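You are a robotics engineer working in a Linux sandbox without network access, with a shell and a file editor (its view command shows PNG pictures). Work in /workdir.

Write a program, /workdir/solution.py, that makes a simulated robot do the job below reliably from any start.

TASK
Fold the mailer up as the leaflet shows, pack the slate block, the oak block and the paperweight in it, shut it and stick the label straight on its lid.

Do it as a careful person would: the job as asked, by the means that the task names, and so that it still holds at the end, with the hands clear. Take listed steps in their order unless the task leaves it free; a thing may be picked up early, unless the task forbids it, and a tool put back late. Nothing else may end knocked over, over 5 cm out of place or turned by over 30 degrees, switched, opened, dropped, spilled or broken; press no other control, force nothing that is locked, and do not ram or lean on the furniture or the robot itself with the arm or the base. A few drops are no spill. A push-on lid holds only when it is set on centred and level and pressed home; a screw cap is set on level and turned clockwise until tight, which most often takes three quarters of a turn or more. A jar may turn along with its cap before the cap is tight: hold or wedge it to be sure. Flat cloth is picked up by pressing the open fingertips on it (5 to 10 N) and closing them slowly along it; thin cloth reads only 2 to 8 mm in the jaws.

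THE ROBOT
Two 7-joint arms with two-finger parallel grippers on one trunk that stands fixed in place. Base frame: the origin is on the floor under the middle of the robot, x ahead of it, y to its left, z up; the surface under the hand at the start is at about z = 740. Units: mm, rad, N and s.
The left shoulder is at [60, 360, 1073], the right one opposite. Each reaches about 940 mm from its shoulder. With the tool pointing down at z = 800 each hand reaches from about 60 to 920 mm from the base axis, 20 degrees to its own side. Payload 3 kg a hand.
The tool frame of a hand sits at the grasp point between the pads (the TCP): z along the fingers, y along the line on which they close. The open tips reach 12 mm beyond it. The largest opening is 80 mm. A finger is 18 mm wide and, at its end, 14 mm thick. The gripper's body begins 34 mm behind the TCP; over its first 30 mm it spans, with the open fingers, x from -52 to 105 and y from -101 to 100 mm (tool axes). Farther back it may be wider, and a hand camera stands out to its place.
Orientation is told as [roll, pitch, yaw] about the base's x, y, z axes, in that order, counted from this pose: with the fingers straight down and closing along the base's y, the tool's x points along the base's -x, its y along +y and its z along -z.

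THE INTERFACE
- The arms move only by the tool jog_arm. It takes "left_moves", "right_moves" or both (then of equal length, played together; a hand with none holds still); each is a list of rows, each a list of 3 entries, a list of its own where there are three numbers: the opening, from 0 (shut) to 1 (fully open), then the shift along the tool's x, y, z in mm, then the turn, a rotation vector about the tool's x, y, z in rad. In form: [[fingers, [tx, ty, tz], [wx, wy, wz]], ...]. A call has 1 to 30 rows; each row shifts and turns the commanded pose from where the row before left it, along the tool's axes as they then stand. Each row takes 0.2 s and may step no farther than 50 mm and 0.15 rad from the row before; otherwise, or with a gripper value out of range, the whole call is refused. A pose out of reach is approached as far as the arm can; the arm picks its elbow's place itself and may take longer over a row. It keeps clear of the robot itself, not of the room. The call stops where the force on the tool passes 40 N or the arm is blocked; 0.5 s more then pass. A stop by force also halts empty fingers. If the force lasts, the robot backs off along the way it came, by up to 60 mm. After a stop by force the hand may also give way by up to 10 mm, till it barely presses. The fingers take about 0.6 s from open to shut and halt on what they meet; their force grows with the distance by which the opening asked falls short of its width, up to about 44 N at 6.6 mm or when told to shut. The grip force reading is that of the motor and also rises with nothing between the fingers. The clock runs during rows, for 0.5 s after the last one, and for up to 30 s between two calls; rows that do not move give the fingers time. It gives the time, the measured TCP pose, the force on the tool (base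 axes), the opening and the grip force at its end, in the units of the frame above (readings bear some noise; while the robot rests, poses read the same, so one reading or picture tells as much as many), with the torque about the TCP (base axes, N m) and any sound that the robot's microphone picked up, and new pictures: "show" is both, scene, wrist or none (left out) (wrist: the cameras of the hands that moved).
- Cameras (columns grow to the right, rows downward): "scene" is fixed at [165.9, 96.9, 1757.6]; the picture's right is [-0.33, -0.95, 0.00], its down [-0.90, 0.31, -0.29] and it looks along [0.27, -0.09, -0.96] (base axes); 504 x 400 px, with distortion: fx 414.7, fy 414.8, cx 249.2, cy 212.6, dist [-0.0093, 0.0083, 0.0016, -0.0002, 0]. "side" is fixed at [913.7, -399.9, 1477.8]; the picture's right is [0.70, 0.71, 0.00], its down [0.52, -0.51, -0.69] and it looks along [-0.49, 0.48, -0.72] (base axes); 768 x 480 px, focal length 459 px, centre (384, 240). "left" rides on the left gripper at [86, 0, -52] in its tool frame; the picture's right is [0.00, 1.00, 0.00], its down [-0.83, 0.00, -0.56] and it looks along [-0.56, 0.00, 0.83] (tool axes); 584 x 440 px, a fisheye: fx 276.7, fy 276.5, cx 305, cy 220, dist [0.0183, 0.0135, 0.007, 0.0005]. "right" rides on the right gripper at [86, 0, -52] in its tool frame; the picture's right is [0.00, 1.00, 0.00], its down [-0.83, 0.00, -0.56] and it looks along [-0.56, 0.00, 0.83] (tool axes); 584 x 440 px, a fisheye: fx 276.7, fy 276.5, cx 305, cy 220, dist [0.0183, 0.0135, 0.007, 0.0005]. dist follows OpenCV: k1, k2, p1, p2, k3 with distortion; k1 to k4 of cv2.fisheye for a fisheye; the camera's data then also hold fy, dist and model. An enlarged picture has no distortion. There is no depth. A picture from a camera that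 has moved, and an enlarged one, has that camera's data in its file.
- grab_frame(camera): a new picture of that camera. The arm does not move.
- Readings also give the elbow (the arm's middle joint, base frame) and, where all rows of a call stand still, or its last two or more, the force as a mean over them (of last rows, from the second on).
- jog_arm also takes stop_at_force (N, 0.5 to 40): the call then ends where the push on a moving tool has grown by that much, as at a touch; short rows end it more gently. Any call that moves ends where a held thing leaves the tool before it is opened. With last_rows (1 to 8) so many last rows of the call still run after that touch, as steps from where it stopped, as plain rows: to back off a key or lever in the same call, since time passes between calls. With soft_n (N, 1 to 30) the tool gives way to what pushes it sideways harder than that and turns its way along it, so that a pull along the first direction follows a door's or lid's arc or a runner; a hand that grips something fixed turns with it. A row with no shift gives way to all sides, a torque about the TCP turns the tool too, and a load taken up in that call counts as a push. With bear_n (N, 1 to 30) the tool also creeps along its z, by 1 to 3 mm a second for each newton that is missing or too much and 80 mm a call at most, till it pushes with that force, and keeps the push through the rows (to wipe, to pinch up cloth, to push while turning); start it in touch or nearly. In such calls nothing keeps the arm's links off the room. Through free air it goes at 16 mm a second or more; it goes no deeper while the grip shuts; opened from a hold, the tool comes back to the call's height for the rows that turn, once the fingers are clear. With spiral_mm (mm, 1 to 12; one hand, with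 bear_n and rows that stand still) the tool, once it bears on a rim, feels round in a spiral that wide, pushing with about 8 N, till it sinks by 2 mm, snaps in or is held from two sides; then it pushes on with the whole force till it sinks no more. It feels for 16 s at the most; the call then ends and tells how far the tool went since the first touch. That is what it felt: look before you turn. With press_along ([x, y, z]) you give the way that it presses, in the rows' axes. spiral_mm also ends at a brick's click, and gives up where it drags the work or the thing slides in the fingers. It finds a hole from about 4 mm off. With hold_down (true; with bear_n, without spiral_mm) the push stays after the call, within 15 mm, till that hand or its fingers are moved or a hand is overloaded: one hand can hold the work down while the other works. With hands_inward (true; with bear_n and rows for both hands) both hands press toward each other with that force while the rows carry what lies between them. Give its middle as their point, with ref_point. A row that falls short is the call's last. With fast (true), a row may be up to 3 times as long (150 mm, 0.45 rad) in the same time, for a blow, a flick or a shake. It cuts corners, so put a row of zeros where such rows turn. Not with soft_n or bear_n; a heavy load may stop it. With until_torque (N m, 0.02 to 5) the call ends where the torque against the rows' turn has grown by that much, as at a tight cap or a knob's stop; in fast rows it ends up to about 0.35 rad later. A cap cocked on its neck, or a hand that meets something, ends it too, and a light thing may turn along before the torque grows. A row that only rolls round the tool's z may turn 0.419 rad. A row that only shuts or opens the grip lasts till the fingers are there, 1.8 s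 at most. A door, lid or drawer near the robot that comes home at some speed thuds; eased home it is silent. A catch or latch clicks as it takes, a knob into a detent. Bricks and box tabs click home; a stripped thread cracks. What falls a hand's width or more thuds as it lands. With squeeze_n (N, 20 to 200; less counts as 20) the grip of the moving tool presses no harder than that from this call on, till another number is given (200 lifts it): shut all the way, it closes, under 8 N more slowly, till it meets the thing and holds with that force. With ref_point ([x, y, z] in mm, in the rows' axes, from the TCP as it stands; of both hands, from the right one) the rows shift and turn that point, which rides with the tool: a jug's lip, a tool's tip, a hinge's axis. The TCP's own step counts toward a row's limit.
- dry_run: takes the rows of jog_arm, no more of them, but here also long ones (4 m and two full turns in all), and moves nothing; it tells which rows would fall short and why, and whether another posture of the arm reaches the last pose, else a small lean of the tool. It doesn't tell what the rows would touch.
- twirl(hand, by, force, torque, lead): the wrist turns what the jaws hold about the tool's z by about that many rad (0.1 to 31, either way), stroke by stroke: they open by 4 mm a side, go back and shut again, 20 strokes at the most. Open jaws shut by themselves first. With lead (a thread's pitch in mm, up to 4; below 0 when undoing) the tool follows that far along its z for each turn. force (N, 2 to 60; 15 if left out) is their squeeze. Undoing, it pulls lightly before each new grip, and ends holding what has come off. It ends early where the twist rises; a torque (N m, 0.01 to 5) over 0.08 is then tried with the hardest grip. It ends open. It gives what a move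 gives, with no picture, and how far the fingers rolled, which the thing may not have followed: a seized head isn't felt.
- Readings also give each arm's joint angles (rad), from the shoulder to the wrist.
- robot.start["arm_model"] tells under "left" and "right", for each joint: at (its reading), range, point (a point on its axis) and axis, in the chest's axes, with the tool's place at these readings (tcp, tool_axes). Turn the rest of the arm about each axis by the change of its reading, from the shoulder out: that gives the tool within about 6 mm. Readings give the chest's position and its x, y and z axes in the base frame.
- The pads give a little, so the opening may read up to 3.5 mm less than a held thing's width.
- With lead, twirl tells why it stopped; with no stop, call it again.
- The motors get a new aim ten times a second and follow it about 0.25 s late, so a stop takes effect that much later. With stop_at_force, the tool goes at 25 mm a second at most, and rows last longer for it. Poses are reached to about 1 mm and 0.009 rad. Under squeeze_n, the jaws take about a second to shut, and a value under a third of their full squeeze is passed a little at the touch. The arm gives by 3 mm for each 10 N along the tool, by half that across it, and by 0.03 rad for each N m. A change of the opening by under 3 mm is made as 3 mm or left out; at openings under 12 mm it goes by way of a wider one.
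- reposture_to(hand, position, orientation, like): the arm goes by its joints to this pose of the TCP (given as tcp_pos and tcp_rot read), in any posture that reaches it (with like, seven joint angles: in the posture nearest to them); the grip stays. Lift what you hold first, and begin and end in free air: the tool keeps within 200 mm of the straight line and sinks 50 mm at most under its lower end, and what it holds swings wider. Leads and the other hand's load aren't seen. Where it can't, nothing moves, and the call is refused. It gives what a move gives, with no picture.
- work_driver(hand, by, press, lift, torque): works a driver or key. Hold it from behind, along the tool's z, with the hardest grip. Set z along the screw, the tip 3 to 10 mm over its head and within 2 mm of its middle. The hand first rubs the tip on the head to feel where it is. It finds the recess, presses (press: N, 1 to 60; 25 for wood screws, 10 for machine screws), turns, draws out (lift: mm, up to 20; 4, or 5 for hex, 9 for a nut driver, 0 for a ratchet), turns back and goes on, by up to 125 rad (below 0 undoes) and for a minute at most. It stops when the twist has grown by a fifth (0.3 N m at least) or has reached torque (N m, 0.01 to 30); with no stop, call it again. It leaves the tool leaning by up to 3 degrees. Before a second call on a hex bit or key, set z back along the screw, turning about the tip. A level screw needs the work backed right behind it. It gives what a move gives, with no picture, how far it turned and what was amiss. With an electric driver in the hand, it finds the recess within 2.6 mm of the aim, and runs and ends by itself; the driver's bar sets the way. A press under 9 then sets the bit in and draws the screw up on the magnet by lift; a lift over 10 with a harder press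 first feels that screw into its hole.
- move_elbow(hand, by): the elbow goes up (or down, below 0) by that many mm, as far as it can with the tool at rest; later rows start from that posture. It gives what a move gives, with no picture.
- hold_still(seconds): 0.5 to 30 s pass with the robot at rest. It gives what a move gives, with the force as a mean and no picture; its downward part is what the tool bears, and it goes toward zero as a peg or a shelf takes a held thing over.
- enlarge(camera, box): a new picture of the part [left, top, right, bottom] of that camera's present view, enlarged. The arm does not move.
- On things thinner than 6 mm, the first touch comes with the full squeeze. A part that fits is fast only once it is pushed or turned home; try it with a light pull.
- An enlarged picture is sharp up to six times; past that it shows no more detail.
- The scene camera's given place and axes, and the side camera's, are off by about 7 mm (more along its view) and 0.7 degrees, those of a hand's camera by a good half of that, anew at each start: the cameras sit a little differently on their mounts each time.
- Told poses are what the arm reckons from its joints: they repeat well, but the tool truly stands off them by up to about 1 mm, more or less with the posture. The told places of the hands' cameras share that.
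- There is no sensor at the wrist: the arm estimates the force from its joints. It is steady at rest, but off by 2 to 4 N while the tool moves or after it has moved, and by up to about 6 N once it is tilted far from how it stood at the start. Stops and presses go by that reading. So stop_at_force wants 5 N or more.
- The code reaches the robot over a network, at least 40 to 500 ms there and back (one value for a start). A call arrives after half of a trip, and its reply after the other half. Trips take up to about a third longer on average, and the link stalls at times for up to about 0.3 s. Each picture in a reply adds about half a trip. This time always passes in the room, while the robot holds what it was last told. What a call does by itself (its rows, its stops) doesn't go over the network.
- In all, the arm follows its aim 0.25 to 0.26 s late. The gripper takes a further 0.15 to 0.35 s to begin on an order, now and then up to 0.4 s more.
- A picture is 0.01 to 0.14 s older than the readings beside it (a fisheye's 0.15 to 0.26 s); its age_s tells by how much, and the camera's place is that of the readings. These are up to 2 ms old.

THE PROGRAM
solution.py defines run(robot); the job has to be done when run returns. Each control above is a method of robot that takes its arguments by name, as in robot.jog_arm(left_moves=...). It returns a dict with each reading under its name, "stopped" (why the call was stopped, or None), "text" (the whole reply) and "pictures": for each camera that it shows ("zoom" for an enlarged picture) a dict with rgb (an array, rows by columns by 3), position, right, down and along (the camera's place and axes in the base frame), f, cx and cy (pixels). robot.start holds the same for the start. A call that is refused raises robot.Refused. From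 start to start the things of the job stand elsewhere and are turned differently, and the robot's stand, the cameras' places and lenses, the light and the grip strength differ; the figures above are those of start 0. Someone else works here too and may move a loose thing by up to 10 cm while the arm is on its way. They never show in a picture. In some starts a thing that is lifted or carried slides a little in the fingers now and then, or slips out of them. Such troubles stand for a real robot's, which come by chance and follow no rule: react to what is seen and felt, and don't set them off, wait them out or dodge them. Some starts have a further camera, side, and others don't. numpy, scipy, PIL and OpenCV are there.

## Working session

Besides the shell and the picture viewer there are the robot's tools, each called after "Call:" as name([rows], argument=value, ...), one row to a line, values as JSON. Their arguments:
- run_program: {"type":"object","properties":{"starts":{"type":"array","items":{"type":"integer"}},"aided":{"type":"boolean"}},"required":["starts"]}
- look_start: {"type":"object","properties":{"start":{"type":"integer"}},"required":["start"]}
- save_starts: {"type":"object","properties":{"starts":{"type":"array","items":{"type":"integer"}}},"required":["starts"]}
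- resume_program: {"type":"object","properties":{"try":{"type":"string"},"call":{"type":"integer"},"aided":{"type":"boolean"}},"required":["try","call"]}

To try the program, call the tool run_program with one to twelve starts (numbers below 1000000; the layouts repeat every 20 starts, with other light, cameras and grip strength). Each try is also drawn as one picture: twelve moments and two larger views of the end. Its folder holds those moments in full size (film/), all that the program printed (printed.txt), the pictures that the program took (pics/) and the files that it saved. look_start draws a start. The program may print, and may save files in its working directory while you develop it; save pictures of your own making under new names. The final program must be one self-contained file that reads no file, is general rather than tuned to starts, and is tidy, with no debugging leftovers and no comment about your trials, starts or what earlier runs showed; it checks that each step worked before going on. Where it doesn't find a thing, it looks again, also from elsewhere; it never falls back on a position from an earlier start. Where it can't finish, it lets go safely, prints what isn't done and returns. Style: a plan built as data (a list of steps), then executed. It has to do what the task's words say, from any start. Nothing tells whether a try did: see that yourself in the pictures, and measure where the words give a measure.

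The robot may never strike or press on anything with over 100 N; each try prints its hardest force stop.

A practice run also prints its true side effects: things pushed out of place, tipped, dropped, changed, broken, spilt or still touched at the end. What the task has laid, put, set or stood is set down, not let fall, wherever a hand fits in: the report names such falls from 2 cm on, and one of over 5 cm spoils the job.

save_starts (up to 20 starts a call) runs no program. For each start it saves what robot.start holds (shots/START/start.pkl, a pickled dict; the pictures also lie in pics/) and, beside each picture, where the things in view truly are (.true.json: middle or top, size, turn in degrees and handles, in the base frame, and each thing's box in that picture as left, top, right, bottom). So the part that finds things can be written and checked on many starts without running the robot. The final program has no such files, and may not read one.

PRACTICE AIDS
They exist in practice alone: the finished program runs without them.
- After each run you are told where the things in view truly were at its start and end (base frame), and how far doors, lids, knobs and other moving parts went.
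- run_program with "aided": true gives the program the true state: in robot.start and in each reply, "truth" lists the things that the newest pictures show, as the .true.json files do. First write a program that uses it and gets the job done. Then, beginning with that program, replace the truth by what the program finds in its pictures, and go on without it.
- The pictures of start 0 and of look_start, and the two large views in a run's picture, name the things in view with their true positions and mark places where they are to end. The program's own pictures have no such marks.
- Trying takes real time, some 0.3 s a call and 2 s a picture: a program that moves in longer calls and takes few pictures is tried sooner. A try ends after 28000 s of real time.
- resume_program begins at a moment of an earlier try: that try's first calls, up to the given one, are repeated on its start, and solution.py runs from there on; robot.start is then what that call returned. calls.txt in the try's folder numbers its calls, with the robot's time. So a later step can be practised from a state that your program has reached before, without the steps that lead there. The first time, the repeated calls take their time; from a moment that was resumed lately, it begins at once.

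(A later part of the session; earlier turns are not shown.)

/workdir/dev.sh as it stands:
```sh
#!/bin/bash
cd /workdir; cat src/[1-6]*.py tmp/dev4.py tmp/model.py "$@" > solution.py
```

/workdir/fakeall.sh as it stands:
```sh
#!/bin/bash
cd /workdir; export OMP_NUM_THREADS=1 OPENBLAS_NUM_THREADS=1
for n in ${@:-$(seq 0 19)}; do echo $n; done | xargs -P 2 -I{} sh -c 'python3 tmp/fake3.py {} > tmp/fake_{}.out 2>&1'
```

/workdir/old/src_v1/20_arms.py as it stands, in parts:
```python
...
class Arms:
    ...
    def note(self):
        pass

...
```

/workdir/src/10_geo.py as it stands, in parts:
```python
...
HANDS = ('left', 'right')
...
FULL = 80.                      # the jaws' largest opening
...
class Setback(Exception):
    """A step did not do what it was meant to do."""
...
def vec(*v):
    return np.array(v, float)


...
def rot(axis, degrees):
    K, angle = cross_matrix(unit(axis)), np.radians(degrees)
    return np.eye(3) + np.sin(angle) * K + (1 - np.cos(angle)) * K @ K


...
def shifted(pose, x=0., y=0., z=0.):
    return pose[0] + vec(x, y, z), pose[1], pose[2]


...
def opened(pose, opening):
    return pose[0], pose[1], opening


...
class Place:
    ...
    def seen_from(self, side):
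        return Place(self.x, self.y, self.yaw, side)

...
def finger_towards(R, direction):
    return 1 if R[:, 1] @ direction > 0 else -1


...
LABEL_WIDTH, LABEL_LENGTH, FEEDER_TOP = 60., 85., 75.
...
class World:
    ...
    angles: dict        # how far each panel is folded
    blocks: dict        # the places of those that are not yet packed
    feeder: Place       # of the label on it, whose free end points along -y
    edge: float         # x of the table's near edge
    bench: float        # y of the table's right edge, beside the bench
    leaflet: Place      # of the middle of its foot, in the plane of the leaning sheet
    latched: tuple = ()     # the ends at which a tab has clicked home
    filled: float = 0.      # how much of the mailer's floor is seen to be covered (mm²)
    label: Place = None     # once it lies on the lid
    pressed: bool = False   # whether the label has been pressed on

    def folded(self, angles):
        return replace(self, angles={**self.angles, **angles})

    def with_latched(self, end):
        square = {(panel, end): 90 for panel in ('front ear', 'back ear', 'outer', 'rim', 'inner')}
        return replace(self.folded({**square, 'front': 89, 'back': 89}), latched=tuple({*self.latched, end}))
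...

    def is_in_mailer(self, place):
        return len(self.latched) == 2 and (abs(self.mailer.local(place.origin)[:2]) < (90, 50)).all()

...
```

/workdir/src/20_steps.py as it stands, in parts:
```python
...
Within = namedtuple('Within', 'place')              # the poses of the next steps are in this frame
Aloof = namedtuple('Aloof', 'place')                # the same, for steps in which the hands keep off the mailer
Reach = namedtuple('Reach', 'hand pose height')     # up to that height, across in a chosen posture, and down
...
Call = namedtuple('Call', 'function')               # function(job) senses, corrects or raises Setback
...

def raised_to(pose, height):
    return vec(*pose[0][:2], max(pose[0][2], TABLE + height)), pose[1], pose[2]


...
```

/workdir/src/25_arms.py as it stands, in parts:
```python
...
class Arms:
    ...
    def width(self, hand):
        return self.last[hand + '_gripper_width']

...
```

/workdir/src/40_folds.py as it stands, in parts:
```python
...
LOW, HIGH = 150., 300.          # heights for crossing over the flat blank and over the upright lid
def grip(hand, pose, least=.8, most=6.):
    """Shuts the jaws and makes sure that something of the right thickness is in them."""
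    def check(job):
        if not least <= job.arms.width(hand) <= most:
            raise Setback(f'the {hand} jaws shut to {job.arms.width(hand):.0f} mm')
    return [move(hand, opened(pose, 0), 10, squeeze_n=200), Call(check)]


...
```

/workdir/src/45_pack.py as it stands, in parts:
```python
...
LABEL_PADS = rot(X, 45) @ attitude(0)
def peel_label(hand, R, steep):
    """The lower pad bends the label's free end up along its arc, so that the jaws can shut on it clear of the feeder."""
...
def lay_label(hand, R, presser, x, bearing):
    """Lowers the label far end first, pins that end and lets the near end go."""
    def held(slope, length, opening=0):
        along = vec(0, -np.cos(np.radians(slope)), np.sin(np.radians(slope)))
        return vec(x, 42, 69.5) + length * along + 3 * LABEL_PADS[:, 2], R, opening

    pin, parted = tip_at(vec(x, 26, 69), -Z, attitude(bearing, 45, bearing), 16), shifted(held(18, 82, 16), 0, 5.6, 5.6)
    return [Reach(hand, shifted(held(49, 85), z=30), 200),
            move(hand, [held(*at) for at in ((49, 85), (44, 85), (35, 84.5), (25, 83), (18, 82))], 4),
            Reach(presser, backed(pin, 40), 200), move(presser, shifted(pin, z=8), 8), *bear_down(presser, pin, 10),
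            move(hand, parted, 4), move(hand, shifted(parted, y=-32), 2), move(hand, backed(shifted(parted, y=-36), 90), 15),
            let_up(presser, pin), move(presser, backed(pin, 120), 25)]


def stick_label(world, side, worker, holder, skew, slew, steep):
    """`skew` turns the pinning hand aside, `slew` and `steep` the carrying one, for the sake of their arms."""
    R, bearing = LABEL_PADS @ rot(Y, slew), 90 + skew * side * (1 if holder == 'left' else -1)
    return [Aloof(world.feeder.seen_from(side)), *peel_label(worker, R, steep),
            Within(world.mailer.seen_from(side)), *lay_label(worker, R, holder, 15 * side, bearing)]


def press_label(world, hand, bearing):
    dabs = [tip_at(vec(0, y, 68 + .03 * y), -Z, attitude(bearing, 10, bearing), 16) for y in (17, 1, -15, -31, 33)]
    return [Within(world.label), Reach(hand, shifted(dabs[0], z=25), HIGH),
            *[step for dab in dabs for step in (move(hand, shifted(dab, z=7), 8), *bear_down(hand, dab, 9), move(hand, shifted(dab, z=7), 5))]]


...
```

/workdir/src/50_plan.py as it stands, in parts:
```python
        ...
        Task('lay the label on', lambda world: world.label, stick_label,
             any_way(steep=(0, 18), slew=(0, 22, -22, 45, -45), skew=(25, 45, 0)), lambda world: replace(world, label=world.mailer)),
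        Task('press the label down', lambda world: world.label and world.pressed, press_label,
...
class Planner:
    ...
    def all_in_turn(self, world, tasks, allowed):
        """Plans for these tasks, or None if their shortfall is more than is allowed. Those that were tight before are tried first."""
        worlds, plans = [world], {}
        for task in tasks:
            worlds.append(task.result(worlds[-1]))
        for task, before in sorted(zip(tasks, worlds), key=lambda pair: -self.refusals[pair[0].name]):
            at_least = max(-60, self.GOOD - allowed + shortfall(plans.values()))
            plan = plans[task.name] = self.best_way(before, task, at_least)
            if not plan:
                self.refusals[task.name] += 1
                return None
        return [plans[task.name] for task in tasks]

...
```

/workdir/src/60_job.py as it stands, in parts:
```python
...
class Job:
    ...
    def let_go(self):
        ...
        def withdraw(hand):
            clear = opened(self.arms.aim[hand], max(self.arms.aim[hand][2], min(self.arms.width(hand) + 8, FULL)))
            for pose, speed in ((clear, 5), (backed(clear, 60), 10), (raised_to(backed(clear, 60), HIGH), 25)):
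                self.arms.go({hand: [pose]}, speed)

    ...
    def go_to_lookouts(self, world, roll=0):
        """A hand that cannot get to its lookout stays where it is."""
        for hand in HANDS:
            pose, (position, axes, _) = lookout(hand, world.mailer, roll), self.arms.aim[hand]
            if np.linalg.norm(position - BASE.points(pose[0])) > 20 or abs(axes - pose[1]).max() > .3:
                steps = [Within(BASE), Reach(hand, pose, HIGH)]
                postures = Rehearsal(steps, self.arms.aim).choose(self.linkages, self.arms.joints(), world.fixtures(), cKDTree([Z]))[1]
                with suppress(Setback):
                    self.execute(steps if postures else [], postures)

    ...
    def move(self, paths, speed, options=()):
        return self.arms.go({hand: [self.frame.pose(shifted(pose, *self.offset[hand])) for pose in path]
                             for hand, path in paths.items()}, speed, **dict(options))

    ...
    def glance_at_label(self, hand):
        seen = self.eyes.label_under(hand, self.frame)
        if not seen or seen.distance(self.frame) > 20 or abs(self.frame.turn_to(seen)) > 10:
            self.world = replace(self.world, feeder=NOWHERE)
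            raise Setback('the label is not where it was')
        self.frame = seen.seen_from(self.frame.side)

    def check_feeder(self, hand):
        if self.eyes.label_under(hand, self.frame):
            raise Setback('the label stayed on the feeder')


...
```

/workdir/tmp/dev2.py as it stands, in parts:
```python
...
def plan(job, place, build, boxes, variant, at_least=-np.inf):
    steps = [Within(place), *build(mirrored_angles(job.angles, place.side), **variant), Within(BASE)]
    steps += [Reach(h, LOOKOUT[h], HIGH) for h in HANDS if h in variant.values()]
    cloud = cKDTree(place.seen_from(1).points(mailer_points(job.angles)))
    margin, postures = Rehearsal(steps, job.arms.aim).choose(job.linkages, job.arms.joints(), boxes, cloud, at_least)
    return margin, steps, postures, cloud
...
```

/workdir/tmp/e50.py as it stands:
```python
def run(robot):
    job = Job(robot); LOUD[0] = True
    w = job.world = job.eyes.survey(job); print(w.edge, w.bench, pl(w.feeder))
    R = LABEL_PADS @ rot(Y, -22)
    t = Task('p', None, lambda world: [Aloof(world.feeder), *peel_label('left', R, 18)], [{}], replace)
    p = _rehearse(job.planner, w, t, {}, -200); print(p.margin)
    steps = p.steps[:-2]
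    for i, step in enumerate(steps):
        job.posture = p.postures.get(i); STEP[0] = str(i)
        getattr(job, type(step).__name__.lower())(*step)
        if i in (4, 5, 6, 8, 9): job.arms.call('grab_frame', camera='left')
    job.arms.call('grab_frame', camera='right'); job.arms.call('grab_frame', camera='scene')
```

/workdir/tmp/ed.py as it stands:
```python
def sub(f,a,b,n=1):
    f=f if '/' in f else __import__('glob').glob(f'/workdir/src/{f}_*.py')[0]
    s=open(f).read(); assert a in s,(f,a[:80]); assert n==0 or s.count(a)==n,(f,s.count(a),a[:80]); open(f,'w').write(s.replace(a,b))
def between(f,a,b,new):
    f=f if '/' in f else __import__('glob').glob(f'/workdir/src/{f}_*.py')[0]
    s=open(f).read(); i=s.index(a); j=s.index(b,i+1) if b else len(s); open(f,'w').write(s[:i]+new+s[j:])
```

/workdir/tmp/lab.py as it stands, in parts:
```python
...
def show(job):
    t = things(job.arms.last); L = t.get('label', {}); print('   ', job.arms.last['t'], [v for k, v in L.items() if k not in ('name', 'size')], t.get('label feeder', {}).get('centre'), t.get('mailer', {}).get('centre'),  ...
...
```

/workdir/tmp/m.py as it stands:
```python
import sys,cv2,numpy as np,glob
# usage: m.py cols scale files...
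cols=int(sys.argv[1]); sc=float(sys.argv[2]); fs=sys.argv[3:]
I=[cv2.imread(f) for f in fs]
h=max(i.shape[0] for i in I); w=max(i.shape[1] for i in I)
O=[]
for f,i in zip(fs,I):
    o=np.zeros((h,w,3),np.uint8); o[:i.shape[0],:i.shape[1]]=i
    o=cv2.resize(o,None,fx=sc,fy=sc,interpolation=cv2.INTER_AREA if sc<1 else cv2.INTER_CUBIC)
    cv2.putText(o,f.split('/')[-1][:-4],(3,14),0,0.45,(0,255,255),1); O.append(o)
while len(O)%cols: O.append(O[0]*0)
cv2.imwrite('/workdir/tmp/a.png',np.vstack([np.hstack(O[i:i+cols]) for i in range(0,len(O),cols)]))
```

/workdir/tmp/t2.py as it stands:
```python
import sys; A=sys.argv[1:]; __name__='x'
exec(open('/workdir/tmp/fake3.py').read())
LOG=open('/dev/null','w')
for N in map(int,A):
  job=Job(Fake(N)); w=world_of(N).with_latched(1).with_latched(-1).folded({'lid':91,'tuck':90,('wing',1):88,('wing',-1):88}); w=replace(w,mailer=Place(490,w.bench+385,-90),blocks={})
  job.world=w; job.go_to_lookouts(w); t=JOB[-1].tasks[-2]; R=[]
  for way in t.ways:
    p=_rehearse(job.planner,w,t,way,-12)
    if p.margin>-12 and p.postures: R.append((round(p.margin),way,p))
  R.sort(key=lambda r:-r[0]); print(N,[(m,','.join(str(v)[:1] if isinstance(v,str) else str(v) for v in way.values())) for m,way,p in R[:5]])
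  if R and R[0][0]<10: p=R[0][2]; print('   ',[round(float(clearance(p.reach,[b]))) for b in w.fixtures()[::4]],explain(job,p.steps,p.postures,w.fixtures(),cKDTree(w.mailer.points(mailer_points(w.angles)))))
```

Call:
run_program(starts=[14], aided=true)

```text
start 14: the program crashed; ended at 52 s after 27 calls; force stops 1, the hardest at 40 N; side effects: gift label is still touched; picture: runs/086_start14/film.png
truly, at the start (base frame, mm): mailer middle [364.0, 50.0, 741.0], turned -78.0 degrees; slate block middle [692.0, -154.0, 748.0], turned 94.0 degrees; mailer inside top [368.0, 51.0, 743.0], turned -78.0 degrees; oak block middle [603.0, -119.0, 748.0], turned -155.0 degrees; paperweight middle [684.0, 31.0, 749.0], turned 82.0 degrees; label middle [430.0, 490.0, 815.0], turned -124.0 degrees; silver polish tin lid middle [555.0, -450.0, 879.0], turned -90.0 degrees; silver polish tin middle [555.0, -450.0, 870.0], turned -90.0 degrees; label feeder middle [463.0, 468.0, 777.0], turned -124.0 degrees; mailer right inner wall middle [406.0, -145.0, 741.0], turned to -0.0 degrees (shut 90.0, open 0.0); mailer right lid wing middle [551.0, -18.0, 741.0], turned to 0.0 degrees (shut 90.0, open 0.0); mailer right back ear middle [469.0, -42.0, 741.0], turned to 0.0 degrees (shut 90.0, open 0.0); mailer right wall top middle [399.0, -110.0, 741.0], turned to -0.0 degrees (shut 90.0, open 0.0); mailer right outer wall middle [391.0, -74.0, 741.0], turned to -0.0 degrees (shut 90.0, open 0.0); polishing cloth middle [385.0, -454.0, 861.0], its own corners [[286.0, -347.0, 861.0], [275.0, -541.0, 861.0], [472.0, -554.0, 862.0], [483.0, -360.0, 862.0]], 100% lying open; mailer left lid wing middle [505.0, 190.0, 741.0], turned to 0.0 degrees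 (shut 90.0, open 0.0)
truly, at the end (base frame, mm): mailer middle [364.0, 50.0, 741.0], turned -78.0 degrees; slate block middle [692.0, -154.0, 748.0], turned 94.0 degrees; mailer inside top [368.0, 51.0, 743.0], turned -78.0 degrees; oak block middle [603.0, -119.0, 748.0], turned -155.0 degrees; paperweight middle [684.0, 31.0, 749.0], turned 82.0 degrees; label middle [430.0, 490.0, 815.0], turned -124.0 degrees; label feeder middle [463.0, 468.0, 777.0], turned -124.0 degrees; polishing cloth middle [385.0, -454.0, 861.0], its own corners [[286.0, -347.0, 861.0], [275.0, -541.0, 861.0], [472.0, -554.0, 862.0], [483.0, -360.0, 862.0]], 100% lying open; mailer left inner wall middle [322.0, 246.0, 741.0], turned to -0.0 degrees (shut 90.0, open 0.0); mailer left wall top middle [329.0, 210.0, 741.0], turned to -0.0 degrees (shut 90.0, open 0.0); mailer left back ear middle [422.0, 178.0, 741.0], turned to 0.0 degrees (shut 90.0, open 0.0); mailer right inner wall middle [406.0, -145.0, 741.0], turned to -0.0 degrees (shut 90.0, open 0.0); mailer left lid wing middle [505.0, 190.0, 741.0], turned to 0.0 degrees (shut 90.0, open 0.0); mailer left outer wall middle [337.0, 174.0, 741.0], turned to -0.0 degrees (shut 90.0, open 0.0); mailer right wall top middle [399.0, -110.0, 741.0], turned to -0.0 degrees (shut 90.0, open 0.0); mailer right outer wall middle [391.0, -74.0, 741.0], turned to -0.0 degrees (shut 90.0, open 0.0)
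truly, parts that move: mailer right inner wall turns from 90 (shut) to 0 (open) degrees: -0 at the start, -0 to -0 on the way, -0 at the end; mailer right lid wing turns from 90 (shut) to 0 (open) degrees: 0 at the start, 0 to 0 on the way, 0 at the end; mailer right back ear turns from 90 (shut) to 0 (open) degrees: 0 at the start, 0 to 0 on the way, 0 at the end; mailer right wall top turns from 90 (shut) to 0 (open) degrees: -0 at the start, -0 to -0 on the way, -0 at the end; mailer right outer wall turns from 90 (shut) to 0 (open) degrees: -0 at the start, -0 to -0 on the way, -0 at the end; mailer left lid wing turns from 90 (shut) to 0 (open) degrees: 0 at the start, 0 to 0 on the way, 0 at the end; mailer left back ear turns from 90 (shut) to 0 (open) degrees: 0 at the start, 0 to 0 on the way, 0 at the end; mailer left inner wall turns from 90 (shut) to 0 (open) degrees: -0 at the start, -0 to -0 on the way, -0 at the end
250.0 -310.0 (429,491,-124)
6.236951924465416
Traceback (most recent call last):
  File "solution.py", line 2145, in run
    getattr(job, type(step).__name__.lower())(*step)
    ~~~~~~~~~~~~~~~~~~~~~~~~~~~~~~~~~~~~~~~~~^^^^^^^
  File "solution.py", line 1949, in move
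    return self.arms.go({hand: [self.frame.pose(shifted(pose, *self.offset[hand])) for pose in path]
           ~~~~~~~~~~~~^^^^^^^^^^^^^^^^^^^^^^^^^^^^^^^^^^^^^^^^^^^^^^^^^^^^^^^^^^^^^^^^^^^^^^^^^^^^^
  File "solution.py", line 609, in go
    raise Setback(stop or 'a pose was out of reach')
<run_path>.Setback: stopped in row 8 (left hand): the force on the tool passed its limit at 40 N (the readings are from after the stop); the commanded pose is now the measured one
```

```bash
cd /workdir && tail -9 runs/086_start14/log.txt | sed 's/\[\] m[^ ]* [^ ]* [^ ]*//' | cut -c1-220; ls runs/086_start14/pics | grep png | tail -3; python3 tmp/m.py 2 1.2 $(ls runs/086_start14/pics/*left.png | tail -2) runs/086_start14/film/11*
```

```text
  17 1R repo t=27  l[1,2,0]w80 r[1,-1,0]w80
  18 1R repo t=29  l[1,2,0]w80 r[2,-1,0]w80
   look 3 {'s': '(693,-154,94)', 'o': '(604,-120,25)', 'p': '(686,31,82)'} feeder (429,491,-124) filled 1 label None {'s': '(692,-154,94)', 'o': '(603,-119,-155)', 'p': '(684,31,82)', 'l': '(430,490,-124)'}
  22 1 repo t=43  l[2,1,-1]w80 r[2,0,-1]w80
  23 1 repo t=46  l[-3,-1,2]w80 r[2,0,-3]w80
  24 1 jog_ t=48  l[0,0,0]w30@[-453.4,121.2,149.4] r[2,1,0]w80
   label_under 4 (429,491,-124) -> (428,491,-124) (430,490,-124)
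  26 3 jog_ t=49  l[2,0,1]w30@[-453.8,119.4,109.2] r[0,-2,-2]w80
  27 4 jog_ t=52  l[0,1,-1]w30@[-448.7,124.3,80.9] r[1,0,-1]w80
024_left.png
025_right.png
030_left.png
```

View /workdir/tmp/a.png

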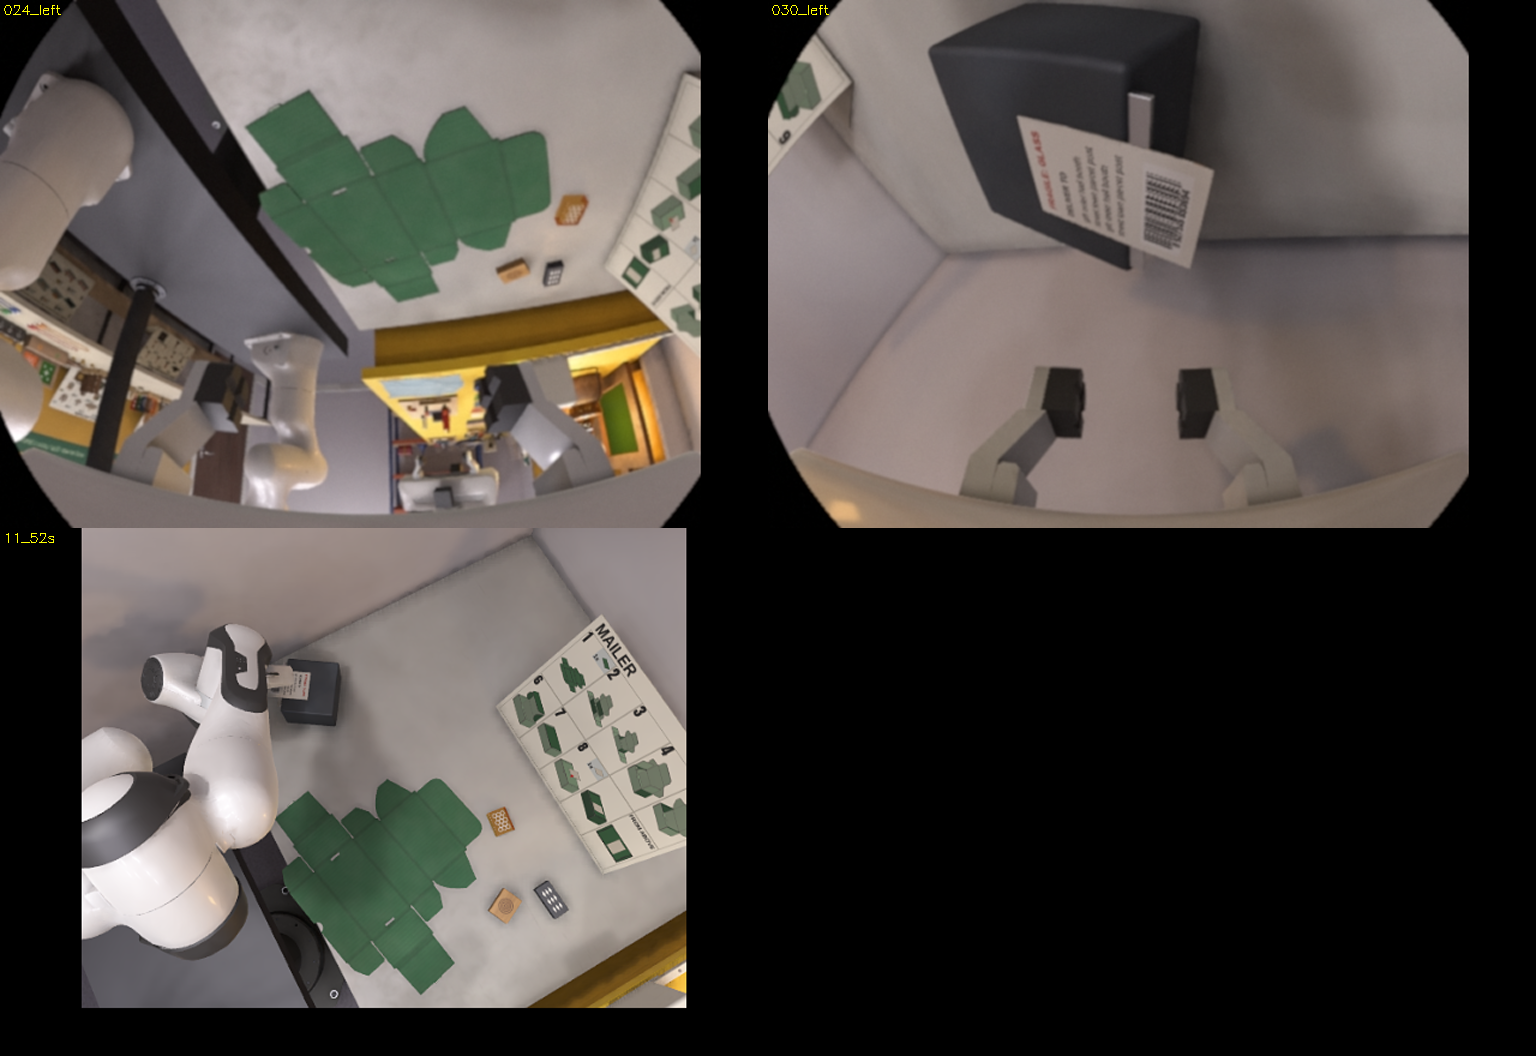

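```bash
cd /workdir && cat > tmp/e.py <<'EOF'
exec(open('tmp/ed.py').read())
between('45','def peel_label','def lay_label','''def peel_label(hand, R, steep):
    """The lower pad bends the label's free end up along its arc, so that the jaws can shut on it clear of the feeder."""
    def pad(y, z, opening=30 + 1.7 * steep):
        lower = rot(X, -steep) @ LABEL_PADS @ vec(0, finger_towards(LABEL_PADS, -Z) * opening / 2, -3)
        return vec(0, y - LABEL_LENGTH / 2, FEEDER_TOP + z) - lower, rot(X, -steep) @ R, opening

    arc = [pad(*at) for at in np.linspace((1.5, 9, 30 + 1.7 * steep), (6 + .3 * steep, 18 + .25 * steep, 30), 6)]
    return [Reach(hand, pad(.5 * steep - 40, 70), 200), Call(lambda job: job.glance_at_label(hand)), move(hand, pad(-22, 30), 20),
            move(hand, [pad(-22, -5), pad(0, -5)], 8), move(hand, [pad(0, 2), *arc], 2), *grip(hand, arc[-1], 0, 1.5),
            move(hand, pad(40, 85, 0), 4), move(hand, pad(1.5 * steep, 150, 0), 15), Call(lambda job: job.check_feeder(hand))]


''')
EOF
python3 tmp/e.py; python3 tmp/t2.py 14; ./dev.sh tmp/e50.py
```

```text
14 [(13, '1,r,l,18,-22,25'), (13, '1,r,l,18,-22,45')]
```

Call:
run_program(starts=[14], aided=true)

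```text
start 14: the program ran to its end; ended at 63 s after 39 calls; force stops 0; side effects: gift label is still touched; picture: runs/087_start14/film.png
truly, at the start (base frame, mm): mailer middle [364.0, 50.0, 741.0], turned -78.0 degrees; slate block middle [692.0, -154.0, 748.0], turned 94.0 degrees; mailer inside top [368.0, 51.0, 743.0], turned -78.0 degrees; oak block middle [603.0, -119.0, 748.0], turned -155.0 degrees; paperweight middle [684.0, 31.0, 749.0], turned 82.0 degrees; label middle [430.0, 490.0, 815.0], turned -124.0 degrees; silver polish tin lid middle [555.0, -450.0, 879.0], turned -90.0 degrees; silver polish tin middle [555.0, -450.0, 870.0], turned -90.0 degrees; label feeder middle [463.0, 468.0, 777.0], turned -124.0 degrees; mailer right inner wall middle [406.0, -145.0, 741.0], turned to -0.0 degrees (shut 90.0, open 0.0); mailer right lid wing middle [551.0, -18.0, 741.0], turned to 0.0 degrees (shut 90.0, open 0.0); mailer right back ear middle [469.0, -42.0, 741.0], turned to 0.0 degrees (shut 90.0, open 0.0); mailer right wall top middle [399.0, -110.0, 741.0], turned to -0.0 degrees (shut 90.0, open 0.0); mailer right outer wall middle [391.0, -74.0, 741.0], turned to -0.0 degrees (shut 90.0, open 0.0); polishing cloth middle [385.0, -454.0, 861.0], its own corners [[286.0, -347.0, 861.0], [275.0, -541.0, 861.0], [472.0, -554.0, 862.0], [483.0, -360.0, 862.0]], 100% lying open; mailer left lid wing middle [505.0, 190.0, 741.0], turned to 0.0 degrees (shut 90.0, open 0.0)
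truly, at the end (base frame, mm): mailer middle [364.0, 50.0, 741.0], turned -78.0 degrees; slate block middle [692.0, -154.0, 748.0], turned 94.0 degrees; mailer inside top [368.0, 51.0, 743.0], turned -78.0 degrees; oak block middle [603.0, -119.0, 748.0], turned -155.0 degrees; paperweight middle [684.0, 31.0, 749.0], turned 82.0 degrees; label middle [432.0, 490.0, 926.0], turned -123.0 degrees; label feeder middle [463.0, 468.0, 777.0], turned -124.0 degrees; polishing cloth middle [385.0, -454.0, 861.0], its own corners [[286.0, -347.0, 861.0], [275.0, -541.0, 861.0], [472.0, -554.0, 862.0], [483.0, -360.0, 862.0]], 100% lying open; mailer left inner wall middle [322.0, 246.0, 741.0], turned to -0.0 degrees (shut 90.0, open 0.0); mailer right inner wall middle [406.0, -145.0, 741.0], turned to -0.0 degrees (shut 90.0, open 0.0); mailer right wall top middle [399.0, -110.0, 741.0], turned to -0.0 degrees (shut 90.0, open 0.0); mailer left wall top middle [329.0, 210.0, 741.0], turned to -0.0 degrees (shut 90.0, open 0.0); mailer right outer wall middle [391.0, -74.0, 741.0], turned to -0.0 degrees (shut 90.0, open 0.0); mailer left lid wing middle [505.0, 190.0, 741.0], turned to 0.0 degrees (shut 90.0, open 0.0); mailer left back ear middle [422.0, 178.0, 741.0], turned to 0.0 degrees (shut 90.0, open 0.0); mailer left outer wall middle [337.0, 174.0, 741.0], turned to -0.0 degrees (shut 90.0, open 0.0)
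truly, parts that move: mailer right inner wall turns from 90 (shut) to 0 (open) degrees: -0 at the start, -0 to -0 on the way, -0 at the end; mailer right lid wing turns from 90 (shut) to 0 (open) degrees: 0 at the start, 0 to 0 on the way, 0 at the end; mailer right back ear turns from 90 (shut) to 0 (open) degrees: 0 at the start, 0 to 0 on the way, 0 at the end; mailer right wall top turns from 90 (shut) to 0 (open) degrees: -0 at the start, -0 to -0 on the way, -0 at the end; mailer right outer wall turns from 90 (shut) to 0 (open) degrees: -0 at the start, -0 to -0 on the way, -0 at the end; mailer left lid wing turns from 90 (shut) to 0 (open) degrees: 0 at the start, 0 to 0 on the way, 0 at the end; mailer left back ear turns from 90 (shut) to 0 (open) degrees: 0 at the start, 0 to 0 on the way, 0 at the end; mailer left inner wall turns from 90 (shut) to 0 (open) degrees: -0 at the start, -0 to -0 on the way, -0 at the end
250.0 -310.0 (429,491,-124)
8.936144784587555
```

```bash
cd /workdir && tail -7 runs/087_start14/log.txt | sed 's/\[\] m[^ ]* [^ ]* [^ ]*//' | cut -c1-120; python3 tmp/m.py 3 .8 $(ls runs/087_start14/pics/*left.png | tail -6)
```

```text
  26 3 jog_ t=49  l[2,-1,1]w61@[-444.0,131.5,116.2] r[-1,1,-1]w80
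  27 4 jog_ t=52  l[0,-1,2]w61@[-428.6,146.8,80.9] r[0,1,-1]w80
  29 5 jog_ t=55  l[0,-1,3]w30@[-430.1,145.3,101.6] r[2,0,-1]w80
  31 6 jog_ t=56  l[2,1,2]w0@[-430.2,145.0,100.5] r[3,0,-3]w80
  33 8 jog_ t=60  l[-1,2,2]w0@[-420.0,156.6,156.5] r[1,0,-1]w80
  35 9 jog_ t=62  l[-1,-2,2]w0@[-429.2,147.1,221.5] r[1,-1,-2]w80
   label_under 5 (430,492,-124) -> None (432,490,-123)
```

View /workdir/tmp/a.png

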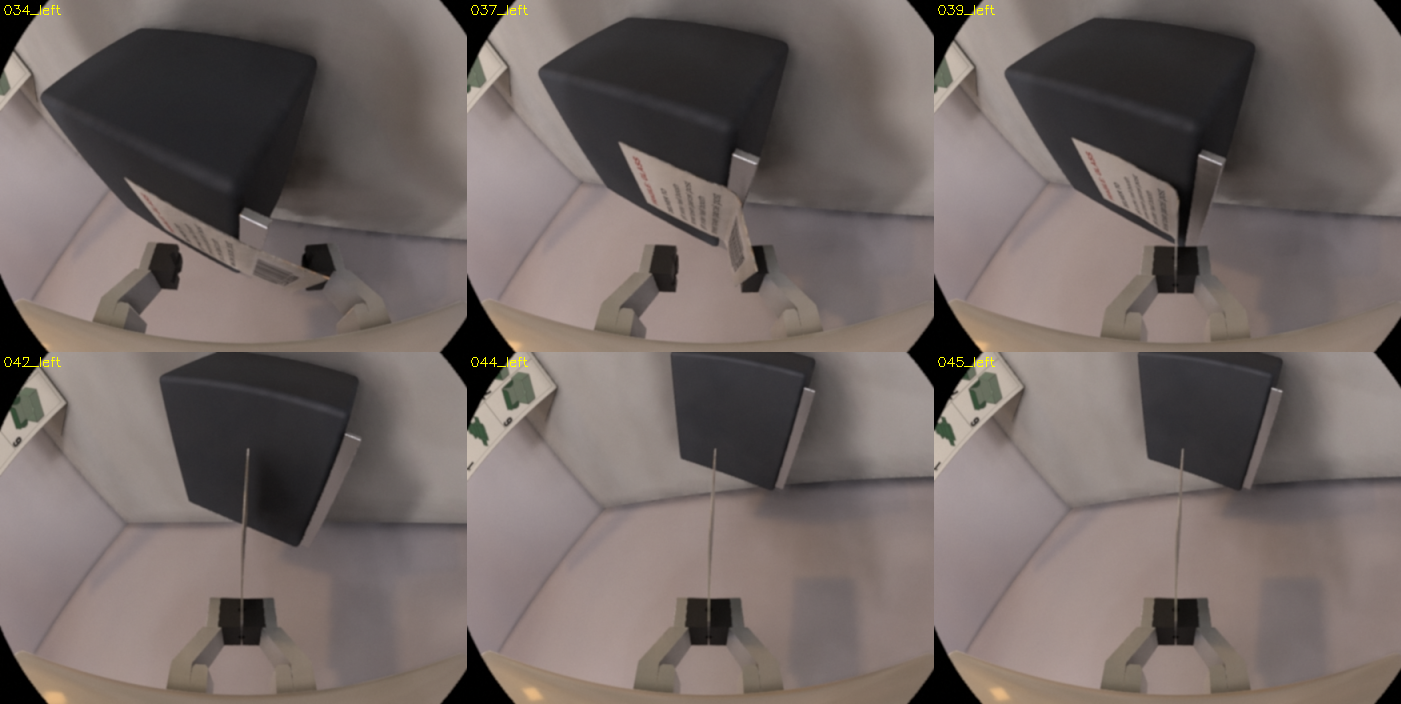

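```bash
cd /workdir && cat > tmp/e.py <<'EOF'
exec(open('tmp/ed.py').read())
sub('10','''    label: Place = None ''','''    peeled: tuple = None    # while the label is carried: the hand, and the side and the slew of its grip
    label: Place = None ''')
sub('45','''move(hand, parted, 4), move(hand, shifted(parted, y=-32), 2)''','''note(peeled=None), move(hand, parted, 4), move(hand, shifted(parted, y=-32), 2)''')
between('45','def stick_label','def press_label','''def stick_label(world, side, worker, holder, skew, slew, steep):
    """`skew` turns the pinning hand aside, `slew` and `steep` the carrying one, for the sake of their arms."""
    worker, side, slew = grasp = world.peeled or (worker, side, slew)
    R, holder = LABEL_PADS @ rot(Y, slew), HANDS[worker == 'left']
    peel = [] if world.peeled else [Aloof(world.feeder.seen_from(side)), *peel_label(worker, R, steep), note(peeled=grasp)]
    return [*peel, Within(world.mailer.seen_from(side)),
            *lay_label(worker, R, holder, 15 * side, 90 + skew * side * (1 if holder == 'left' else -1))]


''')
sub('20','''def raised_to(''','''def note(**facts):
    """A step that records something about the world which the pictures would not show."""
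    return Call(lambda job: setattr(job, 'world', replace(job.world, **facts)))


def raised_to(''')
sub('50','replace(world, label=world.mailer))','replace(world, label=world.mailer, peeled=None))')
sub('10','''    def is_in_mailer(''','''    def carries_label(self, hand):
        return bool(self.peeled) and self.peeled[0] == hand

    def is_in_mailer(''')
sub('60','''            clear = opened(self.arms.aim[hand], max(self.arms.aim[hand][2], min(self.arms.width(hand) + 8, FULL)))
''','''            clear = self.arms.aim[hand]
            if not (self.world and self.world.carries_label(hand)):
                clear = opened(clear, max(clear[2], min(self.arms.width(hand) + 8, FULL)))
''')
sub('60','''Reach(hand, pose, HIGH)]
                postures''','''Reach(hand, opened(pose, 0) if world.carries_label(hand) else pose, HIGH)]
                postures''')
sub('60','''            if not plan:
                raise Setback(f'found no way to''','''            if not plan or plan.margin < -30:
                raise Setback(f'found no safe way to''')
EOF
python3 tmp/e.py; ./fakeall.sh 14 2 >/dev/null; tail -3 tmp/fake_14.out tmp/fake_2.out | sed 's/\[[^]]*\] >/>/' | cut -c1-130; ./dev.sh
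```

```text
tail: option used in invalid context -- 3
```

Call:
run_program(starts=[100,104,106,107,109,110,111,114,115,116,118,119], aided=true)

```text
start 100: the program ran to its end; ended at 1082 s after 605 calls; force stops 1, the hardest at 54 N; side effects: gift oak was dropped, not set down; gift weight was dropped, not set down; oak block was let fall 16 cm into its place; paperweight was let fall 6 cm into its place; picture: runs/088_start100/film.png
truly, at the start (base frame, mm): mailer middle [357.0, 135.0, 741.0], turned -65.0 degrees; slate block middle [608.0, -68.0, 748.0], turned -150.0 degrees; mailer inside top [360.0, 136.0, 743.0], turned -65.0 degrees; oak block middle [707.0, -151.0, 748.0], turned -143.0 degrees; paperweight middle [514.0, -224.0, 749.0], turned -55.0 degrees; label middle [548.0, 406.0, 815.0], turned -72.0 degrees; label feeder middle [586.0, 419.0, 777.0], turned -72.0 degrees; mailer left lid wing middle [465.0, 301.0, 741.0], turned to 0.0 degrees (shut 90.0, open 0.0); mailer tuck flap middle [582.0, 238.0, 741.0], turned to -0.0 degrees (shut 90.0, open 0.0); mailer lid middle [510.0, 205.0, 741.0], turned to -0.0 degrees (shut 90.0, open 0.0); mailer left back ear middle [386.0, 272.0, 741.0], turned to 0.0 degrees (shut 90.0, open 0.0); mailer back wall middle [434.0, 170.0, 741.0], turned to -0.0 degrees (shut 90.0, open 0.0); silver polish tin lid middle [555.0, -500.0, 879.0], turned -90.0 degrees; mailer right lid wing middle [554.0, 107.0, 741.0], turned to 0.0 degrees (shut 90.0, open 0.0); mailer right inner wall middle [439.0, -47.0, 741.0], turned to -0.0 degrees (shut 90.0, open 0.0); silver polish tin middle [555.0, -500.0, 870.0], turned -90.0 degrees
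truly, at the end (base frame, mm): mailer middle [624.0, -72.0, 741.0], turned -61.0 degrees; slate block middle [594.0, -37.0, 751.0], turned -152.0 degrees; mailer inside top [628.0, -70.0, 743.0], turned -61.0 degrees; oak block middle [629.0, -89.0, 751.0], turned 49.0 degrees; paperweight middle [729.0, -245.0, 749.0], turned 180.0 degrees; label middle [548.0, 406.0, 815.0], turned -72.0 degrees; polishing cloth middle [385.0, -504.0, 861.0], its own corners [[286.0, -397.0, 861.0], [275.0, -591.0, 861.0], [472.0, -604.0, 862.0], [483.0, -410.0, 862.0]], 100% lying open; silver polish tin lid middle [555.0, -500.0, 879.0], turned -90.0 degrees; silver polish tin middle [555.0, -500.0, 870.0], turned -90.0 degrees; label feeder middle [586.0, 419.0, 777.0], turned -72.0 degrees; lamp plug middle [690.0, -460.0, 932.0], turned 0.0 degrees; mailer tuck flap middle [668.0, -48.0, 938.0], turned to -0.1 degrees (shut 90.0, open 0.0); mailer right wall top middle [668.0, -151.0, 809.0], turned to 88.2 degrees (shut 90.0, open 0.0); mailer front wall middle [579.0, -97.0, 775.0], turned to 89.4 degrees (shut 90.0, open 0.0); mailer right front ear middle [642.0, -165.0, 774.0], turned to 89.5 degrees (shut 90.0, open 0.0); mailer right lid wing middle [720.0, -141.0, 858.0], turned to -0.1 degrees (shut 90.0, open 0.0)
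truly, parts that move: mailer left lid wing turns from 90 (shut) to 0 (open) degrees: 0 at the start, 0 to 0 on the way, 0 at the end; mailer tuck flap turns from 90 (shut) to 0 (open) degrees: -0 at the start, -0.3 to 13.1 on the way, -0.1 at the end; mailer lid turns from 90 (shut) to 0 (open) degrees: -0 at the start, -0.9 to 14.1 on the way, -0.3 at the end; mailer left back ear turns from 90 (shut) to 0 (open) degrees: 0 at the start, -1.1 to 161.3 on the way, 89.4 at the end; mailer back wall turns from 90 (shut) to 0 (open) degrees: -0 at the start, -0.2 to 90.8 on the way, 90.7 at the end; mailer right lid wing turns from 90 (shut) to 0 (open) degrees: 0 at the start, -1.2 to 0.1 on the way, -0.1 at the end; mailer right inner wall turns from 90 (shut) to 0 (open) degrees: -0 at the start, -0 to 112 on the way, 91.1 at the end; mailer right wall top turns from 90 (shut) to 0 (open) degrees: -0 at the start, -0.6 to 90.2 on the way, 88.2 at the end
Stopped: could not move the paperweight aside. Not done: pack the paperweight, crease the tuck, crease the lid, crease the left wing, crease the right wing, put the wings in, shut the lid, lay the label on, press the label down

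start 104: the program ran to its end; ended at 1397 s after 707 calls; force stops 0; side effects: none; picture: runs/088_start104/film.png
truly, at the start (base frame, mm): mailer middle [358.0, 77.0, 741.0], turned -74.0 degrees; slate block middle [545.0, -211.0, 748.0], turned -137.0 degrees; mailer inside top [361.0, 78.0, 743.0], turned -74.0 degrees; oak block middle [641.0, -278.0, 748.0], turned 62.0 degrees; paperweight middle [608.0, -115.0, 749.0], turned -73.0 degrees; label middle [566.0, 387.0, 815.0], turned -122.0 degrees; lamp plug middle [690.0, -460.0, 932.0], turned 0.0 degrees; mailer left lid wing middle [489.0, 226.0, 741.0], turned to 0.0 degrees (shut 90.0, open 0.0); mailer lid middle [519.0, 124.0, 741.0], turned to -0.0 degrees (shut 90.0, open 0.0); silver polish tin lid middle [555.0, -500.0, 879.0], turned -90.0 degrees; mailer left back ear middle [406.0, 208.0, 741.0], turned to 0.0 degrees (shut 90.0, open 0.0); mailer tuck flap middle [596.0, 146.0, 741.0], turned to -0.0 degrees (shut 90.0, open 0.0); silver polish tin middle [555.0, -500.0, 870.0], turned -90.0 degrees; mailer back wall middle [439.0, 101.0, 741.0], turned to -0.0 degrees (shut 90.0, open 0.0); label feeder middle [600.0, 366.0, 777.0], turned -122.0 degrees; mailer right inner wall middle [413.0, -115.0, 741.0], turned to -0.0 degrees (shut 90.0, open 0.0)
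truly, at the end (base frame, mm): mailer middle [449.0, 27.0, 741.0], turned -85.0 degrees; slate block middle [441.0, 77.0, 751.0], turned -175.0 degrees; mailer inside top [453.0, 27.0, 743.0], turned -85.0 degrees; oak block middle [442.0, 38.0, 751.0], turned -175.0 degrees; paperweight middle [446.0, -9.0, 752.0], turned 5.0 degrees; label middle [449.0, 13.0, 808.0], turned -85.0 degrees; polishing cloth middle [385.0, -504.0, 861.0], its own corners [[286.0, -397.0, 861.0], [275.0, -591.0, 861.0], [472.0, -604.0, 862.0], [483.0, -410.0, 862.0]], 100% lying open; silver polish tin lid middle [555.0, -500.0, 879.0], turned -90.0 degrees; silver polish tin middle [555.0, -500.0, 870.0], turned -90.0 degrees; mailer left wall top middle [441.0, 117.0, 808.0], turned to 93.4 degrees (shut 90.0, open 0.0); label feeder middle [600.0, 366.0, 777.0], turned -121.0 degrees; mailer right wall top middle [456.0, -63.0, 808.0], turned to 94.1 degrees (shut 90.0, open 0.0); lamp plug middle [690.0, -460.0, 932.0], turned 0.0 degrees; mailer left outer wall middle [441.0, 120.0, 775.0], turned to 89.6 degrees (shut 90.0, open 0.0); mailer left lid wing middle [444.0, 110.0, 782.0], turned to 88.1 degrees (shut 90.0, open 0.0); mailer left inner wall middle [442.0, 114.0, 775.0], turned to 87.0 degrees (shut 90.0, open 0.0)
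truly, parts that move: mailer left lid wing turns from 90 (shut) to 0 (open) degrees: 0 at the start, -1.3 to 90.8 on the way, 88.1 at the end; mailer lid turns from 90 (shut) to 0 (open) degrees: -0 at the start, -5.3 to 91.5 on the way, 91.5 at the end; mailer left back ear turns from 90 (shut) to 0 (open) degrees: 0 at the start, -1.3 to 160.8 on the way, 89.5 at the end; mailer tuck flap turns from 90 (shut) to 0 (open) degrees: -0 at the start, -0.4 to 119.9 on the way, 88.1 at the end; mailer back wall turns from 90 (shut) to 0 (open) degrees: -0 at the start, -0.2 to 91.2 on the way, 91.1 at the end; mailer right inner wall turns from 90 (shut) to 0 (open) degrees: -0 at the start, -0 to 111.4 on the way, 85.9 at the end; mailer right wall top turns from 90 (shut) to 0 (open) degrees: -0 at the start, -0.6 to 95 on the way, 94.1 at the end; mailer right lid wing turns from 90 (shut) to 0 (open) degrees: 0 at the start, -6.2 to 90.9 on the way, 88.5 at the end

start 106: the program ran to its end; ended at 1274 s after 647 calls; force stops 0; side effects: none; picture: runs/088_start106/film.png
truly, at the start (base frame, mm): mailer middle [562.0, 141.0, 741.0], turned -55.0 degrees; slate block middle [675.0, -180.0, 748.0], turned -86.0 degrees; mailer inside top [565.0, 143.0, 743.0], turned -55.0 degrees; oak block middle [784.0, -316.0, 748.0], turned -102.0 degrees; paperweight middle [612.0, -241.0, 749.0], turned -172.0 degrees; label middle [742.0, 436.0, 815.0], turned -100.0 degrees; lamp plug middle [790.0, -460.0, 932.0], turned 0.0 degrees; silver polish tin lid middle [655.0, -500.0, 879.0], turned -90.0 degrees; silver polish tin middle [655.0, -500.0, 870.0], turned -90.0 degrees; mailer right inner wall middle [676.0, -23.0, 741.0],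 turned to -0.0 degrees (shut 90.0, open 0.0); mailer right wall top middle [656.0, 6.0, 741.0], turned to -0.0 degrees (shut 90.0, open 0.0); mailer left wall top middle [468.0, 275.0, 741.0], turned to -0.0 degrees (shut 90.0, open 0.0); mailer left outer wall middle [489.0, 245.0, 741.0], turned to -0.0 degrees (shut 90.0, open 0.0); mailer left inner wall middle [447.0, 304.0, 741.0], turned to -0.0 degrees (shut 90.0, open 0.0); mailer right front ear middle [558.0, 0.0, 741.0], turned to -0.0 degrees (shut 90.0, open 0.0); mailer left back ear middle [566.0, 281.0, 741.0], turned to 0.0 degrees (shut 90.0, open 0.0)
truly, at the end (base frame, mm): mailer middle [501.0, 58.0, 741.0], turned -75.0 degrees; slate block middle [481.0, 106.0, 751.0], turned 15.0 degrees; mailer inside top [505.0, 59.0, 743.0], turned -75.0 degrees; oak block middle [487.0, 67.0, 751.0], turned 15.0 degrees; paperweight middle [503.0, 21.0, 752.0], turned -165.0 degrees; label middle [503.0, 41.0, 808.0], turned -74.0 degrees; polishing cloth middle [485.0, -504.0, 861.0], its own corners [[386.0, -397.0, 861.0], [375.0, -591.0, 861.0], [572.0, -604.0, 862.0], [583.0, -410.0, 862.0]], 100% lying open; mailer left wall top middle [478.0, 145.0, 808.0], turned to 93.4 degrees (shut 90.0, open 0.0); mailer left outer wall middle [477.0, 149.0, 775.0], turned to 89.6 degrees (shut 90.0, open 0.0); mailer left lid wing middle [481.0, 138.0, 782.0], turned to 88.9 degrees (shut 90.0, open 0.0); mailer left inner wall middle [479.0, 142.0, 775.0], turned to 86.2 degrees (shut 90.0, open 0.0); mailer left front ear middle [449.0, 138.0, 774.0], turned to 89.5 degrees (shut 90.0, open 0.0); mailer left back ear middle [505.0, 153.0, 773.0], turned to 89.5 degrees (shut 90.0, open 0.0); silver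 polish tin lid middle [655.0, -500.0, 879.0], turned -90.0 degrees; silver polish tin middle [655.0, -500.0, 870.0], turned -90.0 degrees; mailer lid middle [501.0, 58.0, 806.0], turned to 91.5 degrees (shut 90.0, open 0.0)
truly, parts that move: mailer right inner wall turns from 90 (shut) to 0 (open) degrees: -0 at the start, -0 to 110.9 on the way, 87.7 at the end; mailer right wall top turns from 90 (shut) to 0 (open) degrees: -0 at the start, -0.6 to 95 on the way, 92.7 at the end; mailer left wall top turns from 90 (shut) to 0 (open) degrees: -0 at the start, -0.1 to 99.1 on the way, 93.4 at the end; mailer left outer wall turns from 90 (shut) to 0 (open) degrees: -0 at the start, -1 to 90.5 on the way, 89.6 at the end; mailer left inner wall turns from 90 (shut) to 0 (open) degrees: -0 at the start, -0.1 to 109 on the way, 86.2 at the end; mailer right front ear turns from 90 (shut) to 0 (open) degrees: -0 at the start, -9.8 to 156.2 on the way, 89.5 at the end; mailer left back ear turns from 90 (shut) to 0 (open) degrees: 0 at the start, -1 to 160.8 on the way, 89.5 at the end; mailer left front ear turns from 90 (shut) to 0 (open) degrees: -0 at the start, -9.8 to 160.9 on the way, 89.5 at the end

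start 107: the program ran to its end; ended at 1393 s after 666 calls; force stops 0; side effects: none; picture: runs/088_start107/film.png
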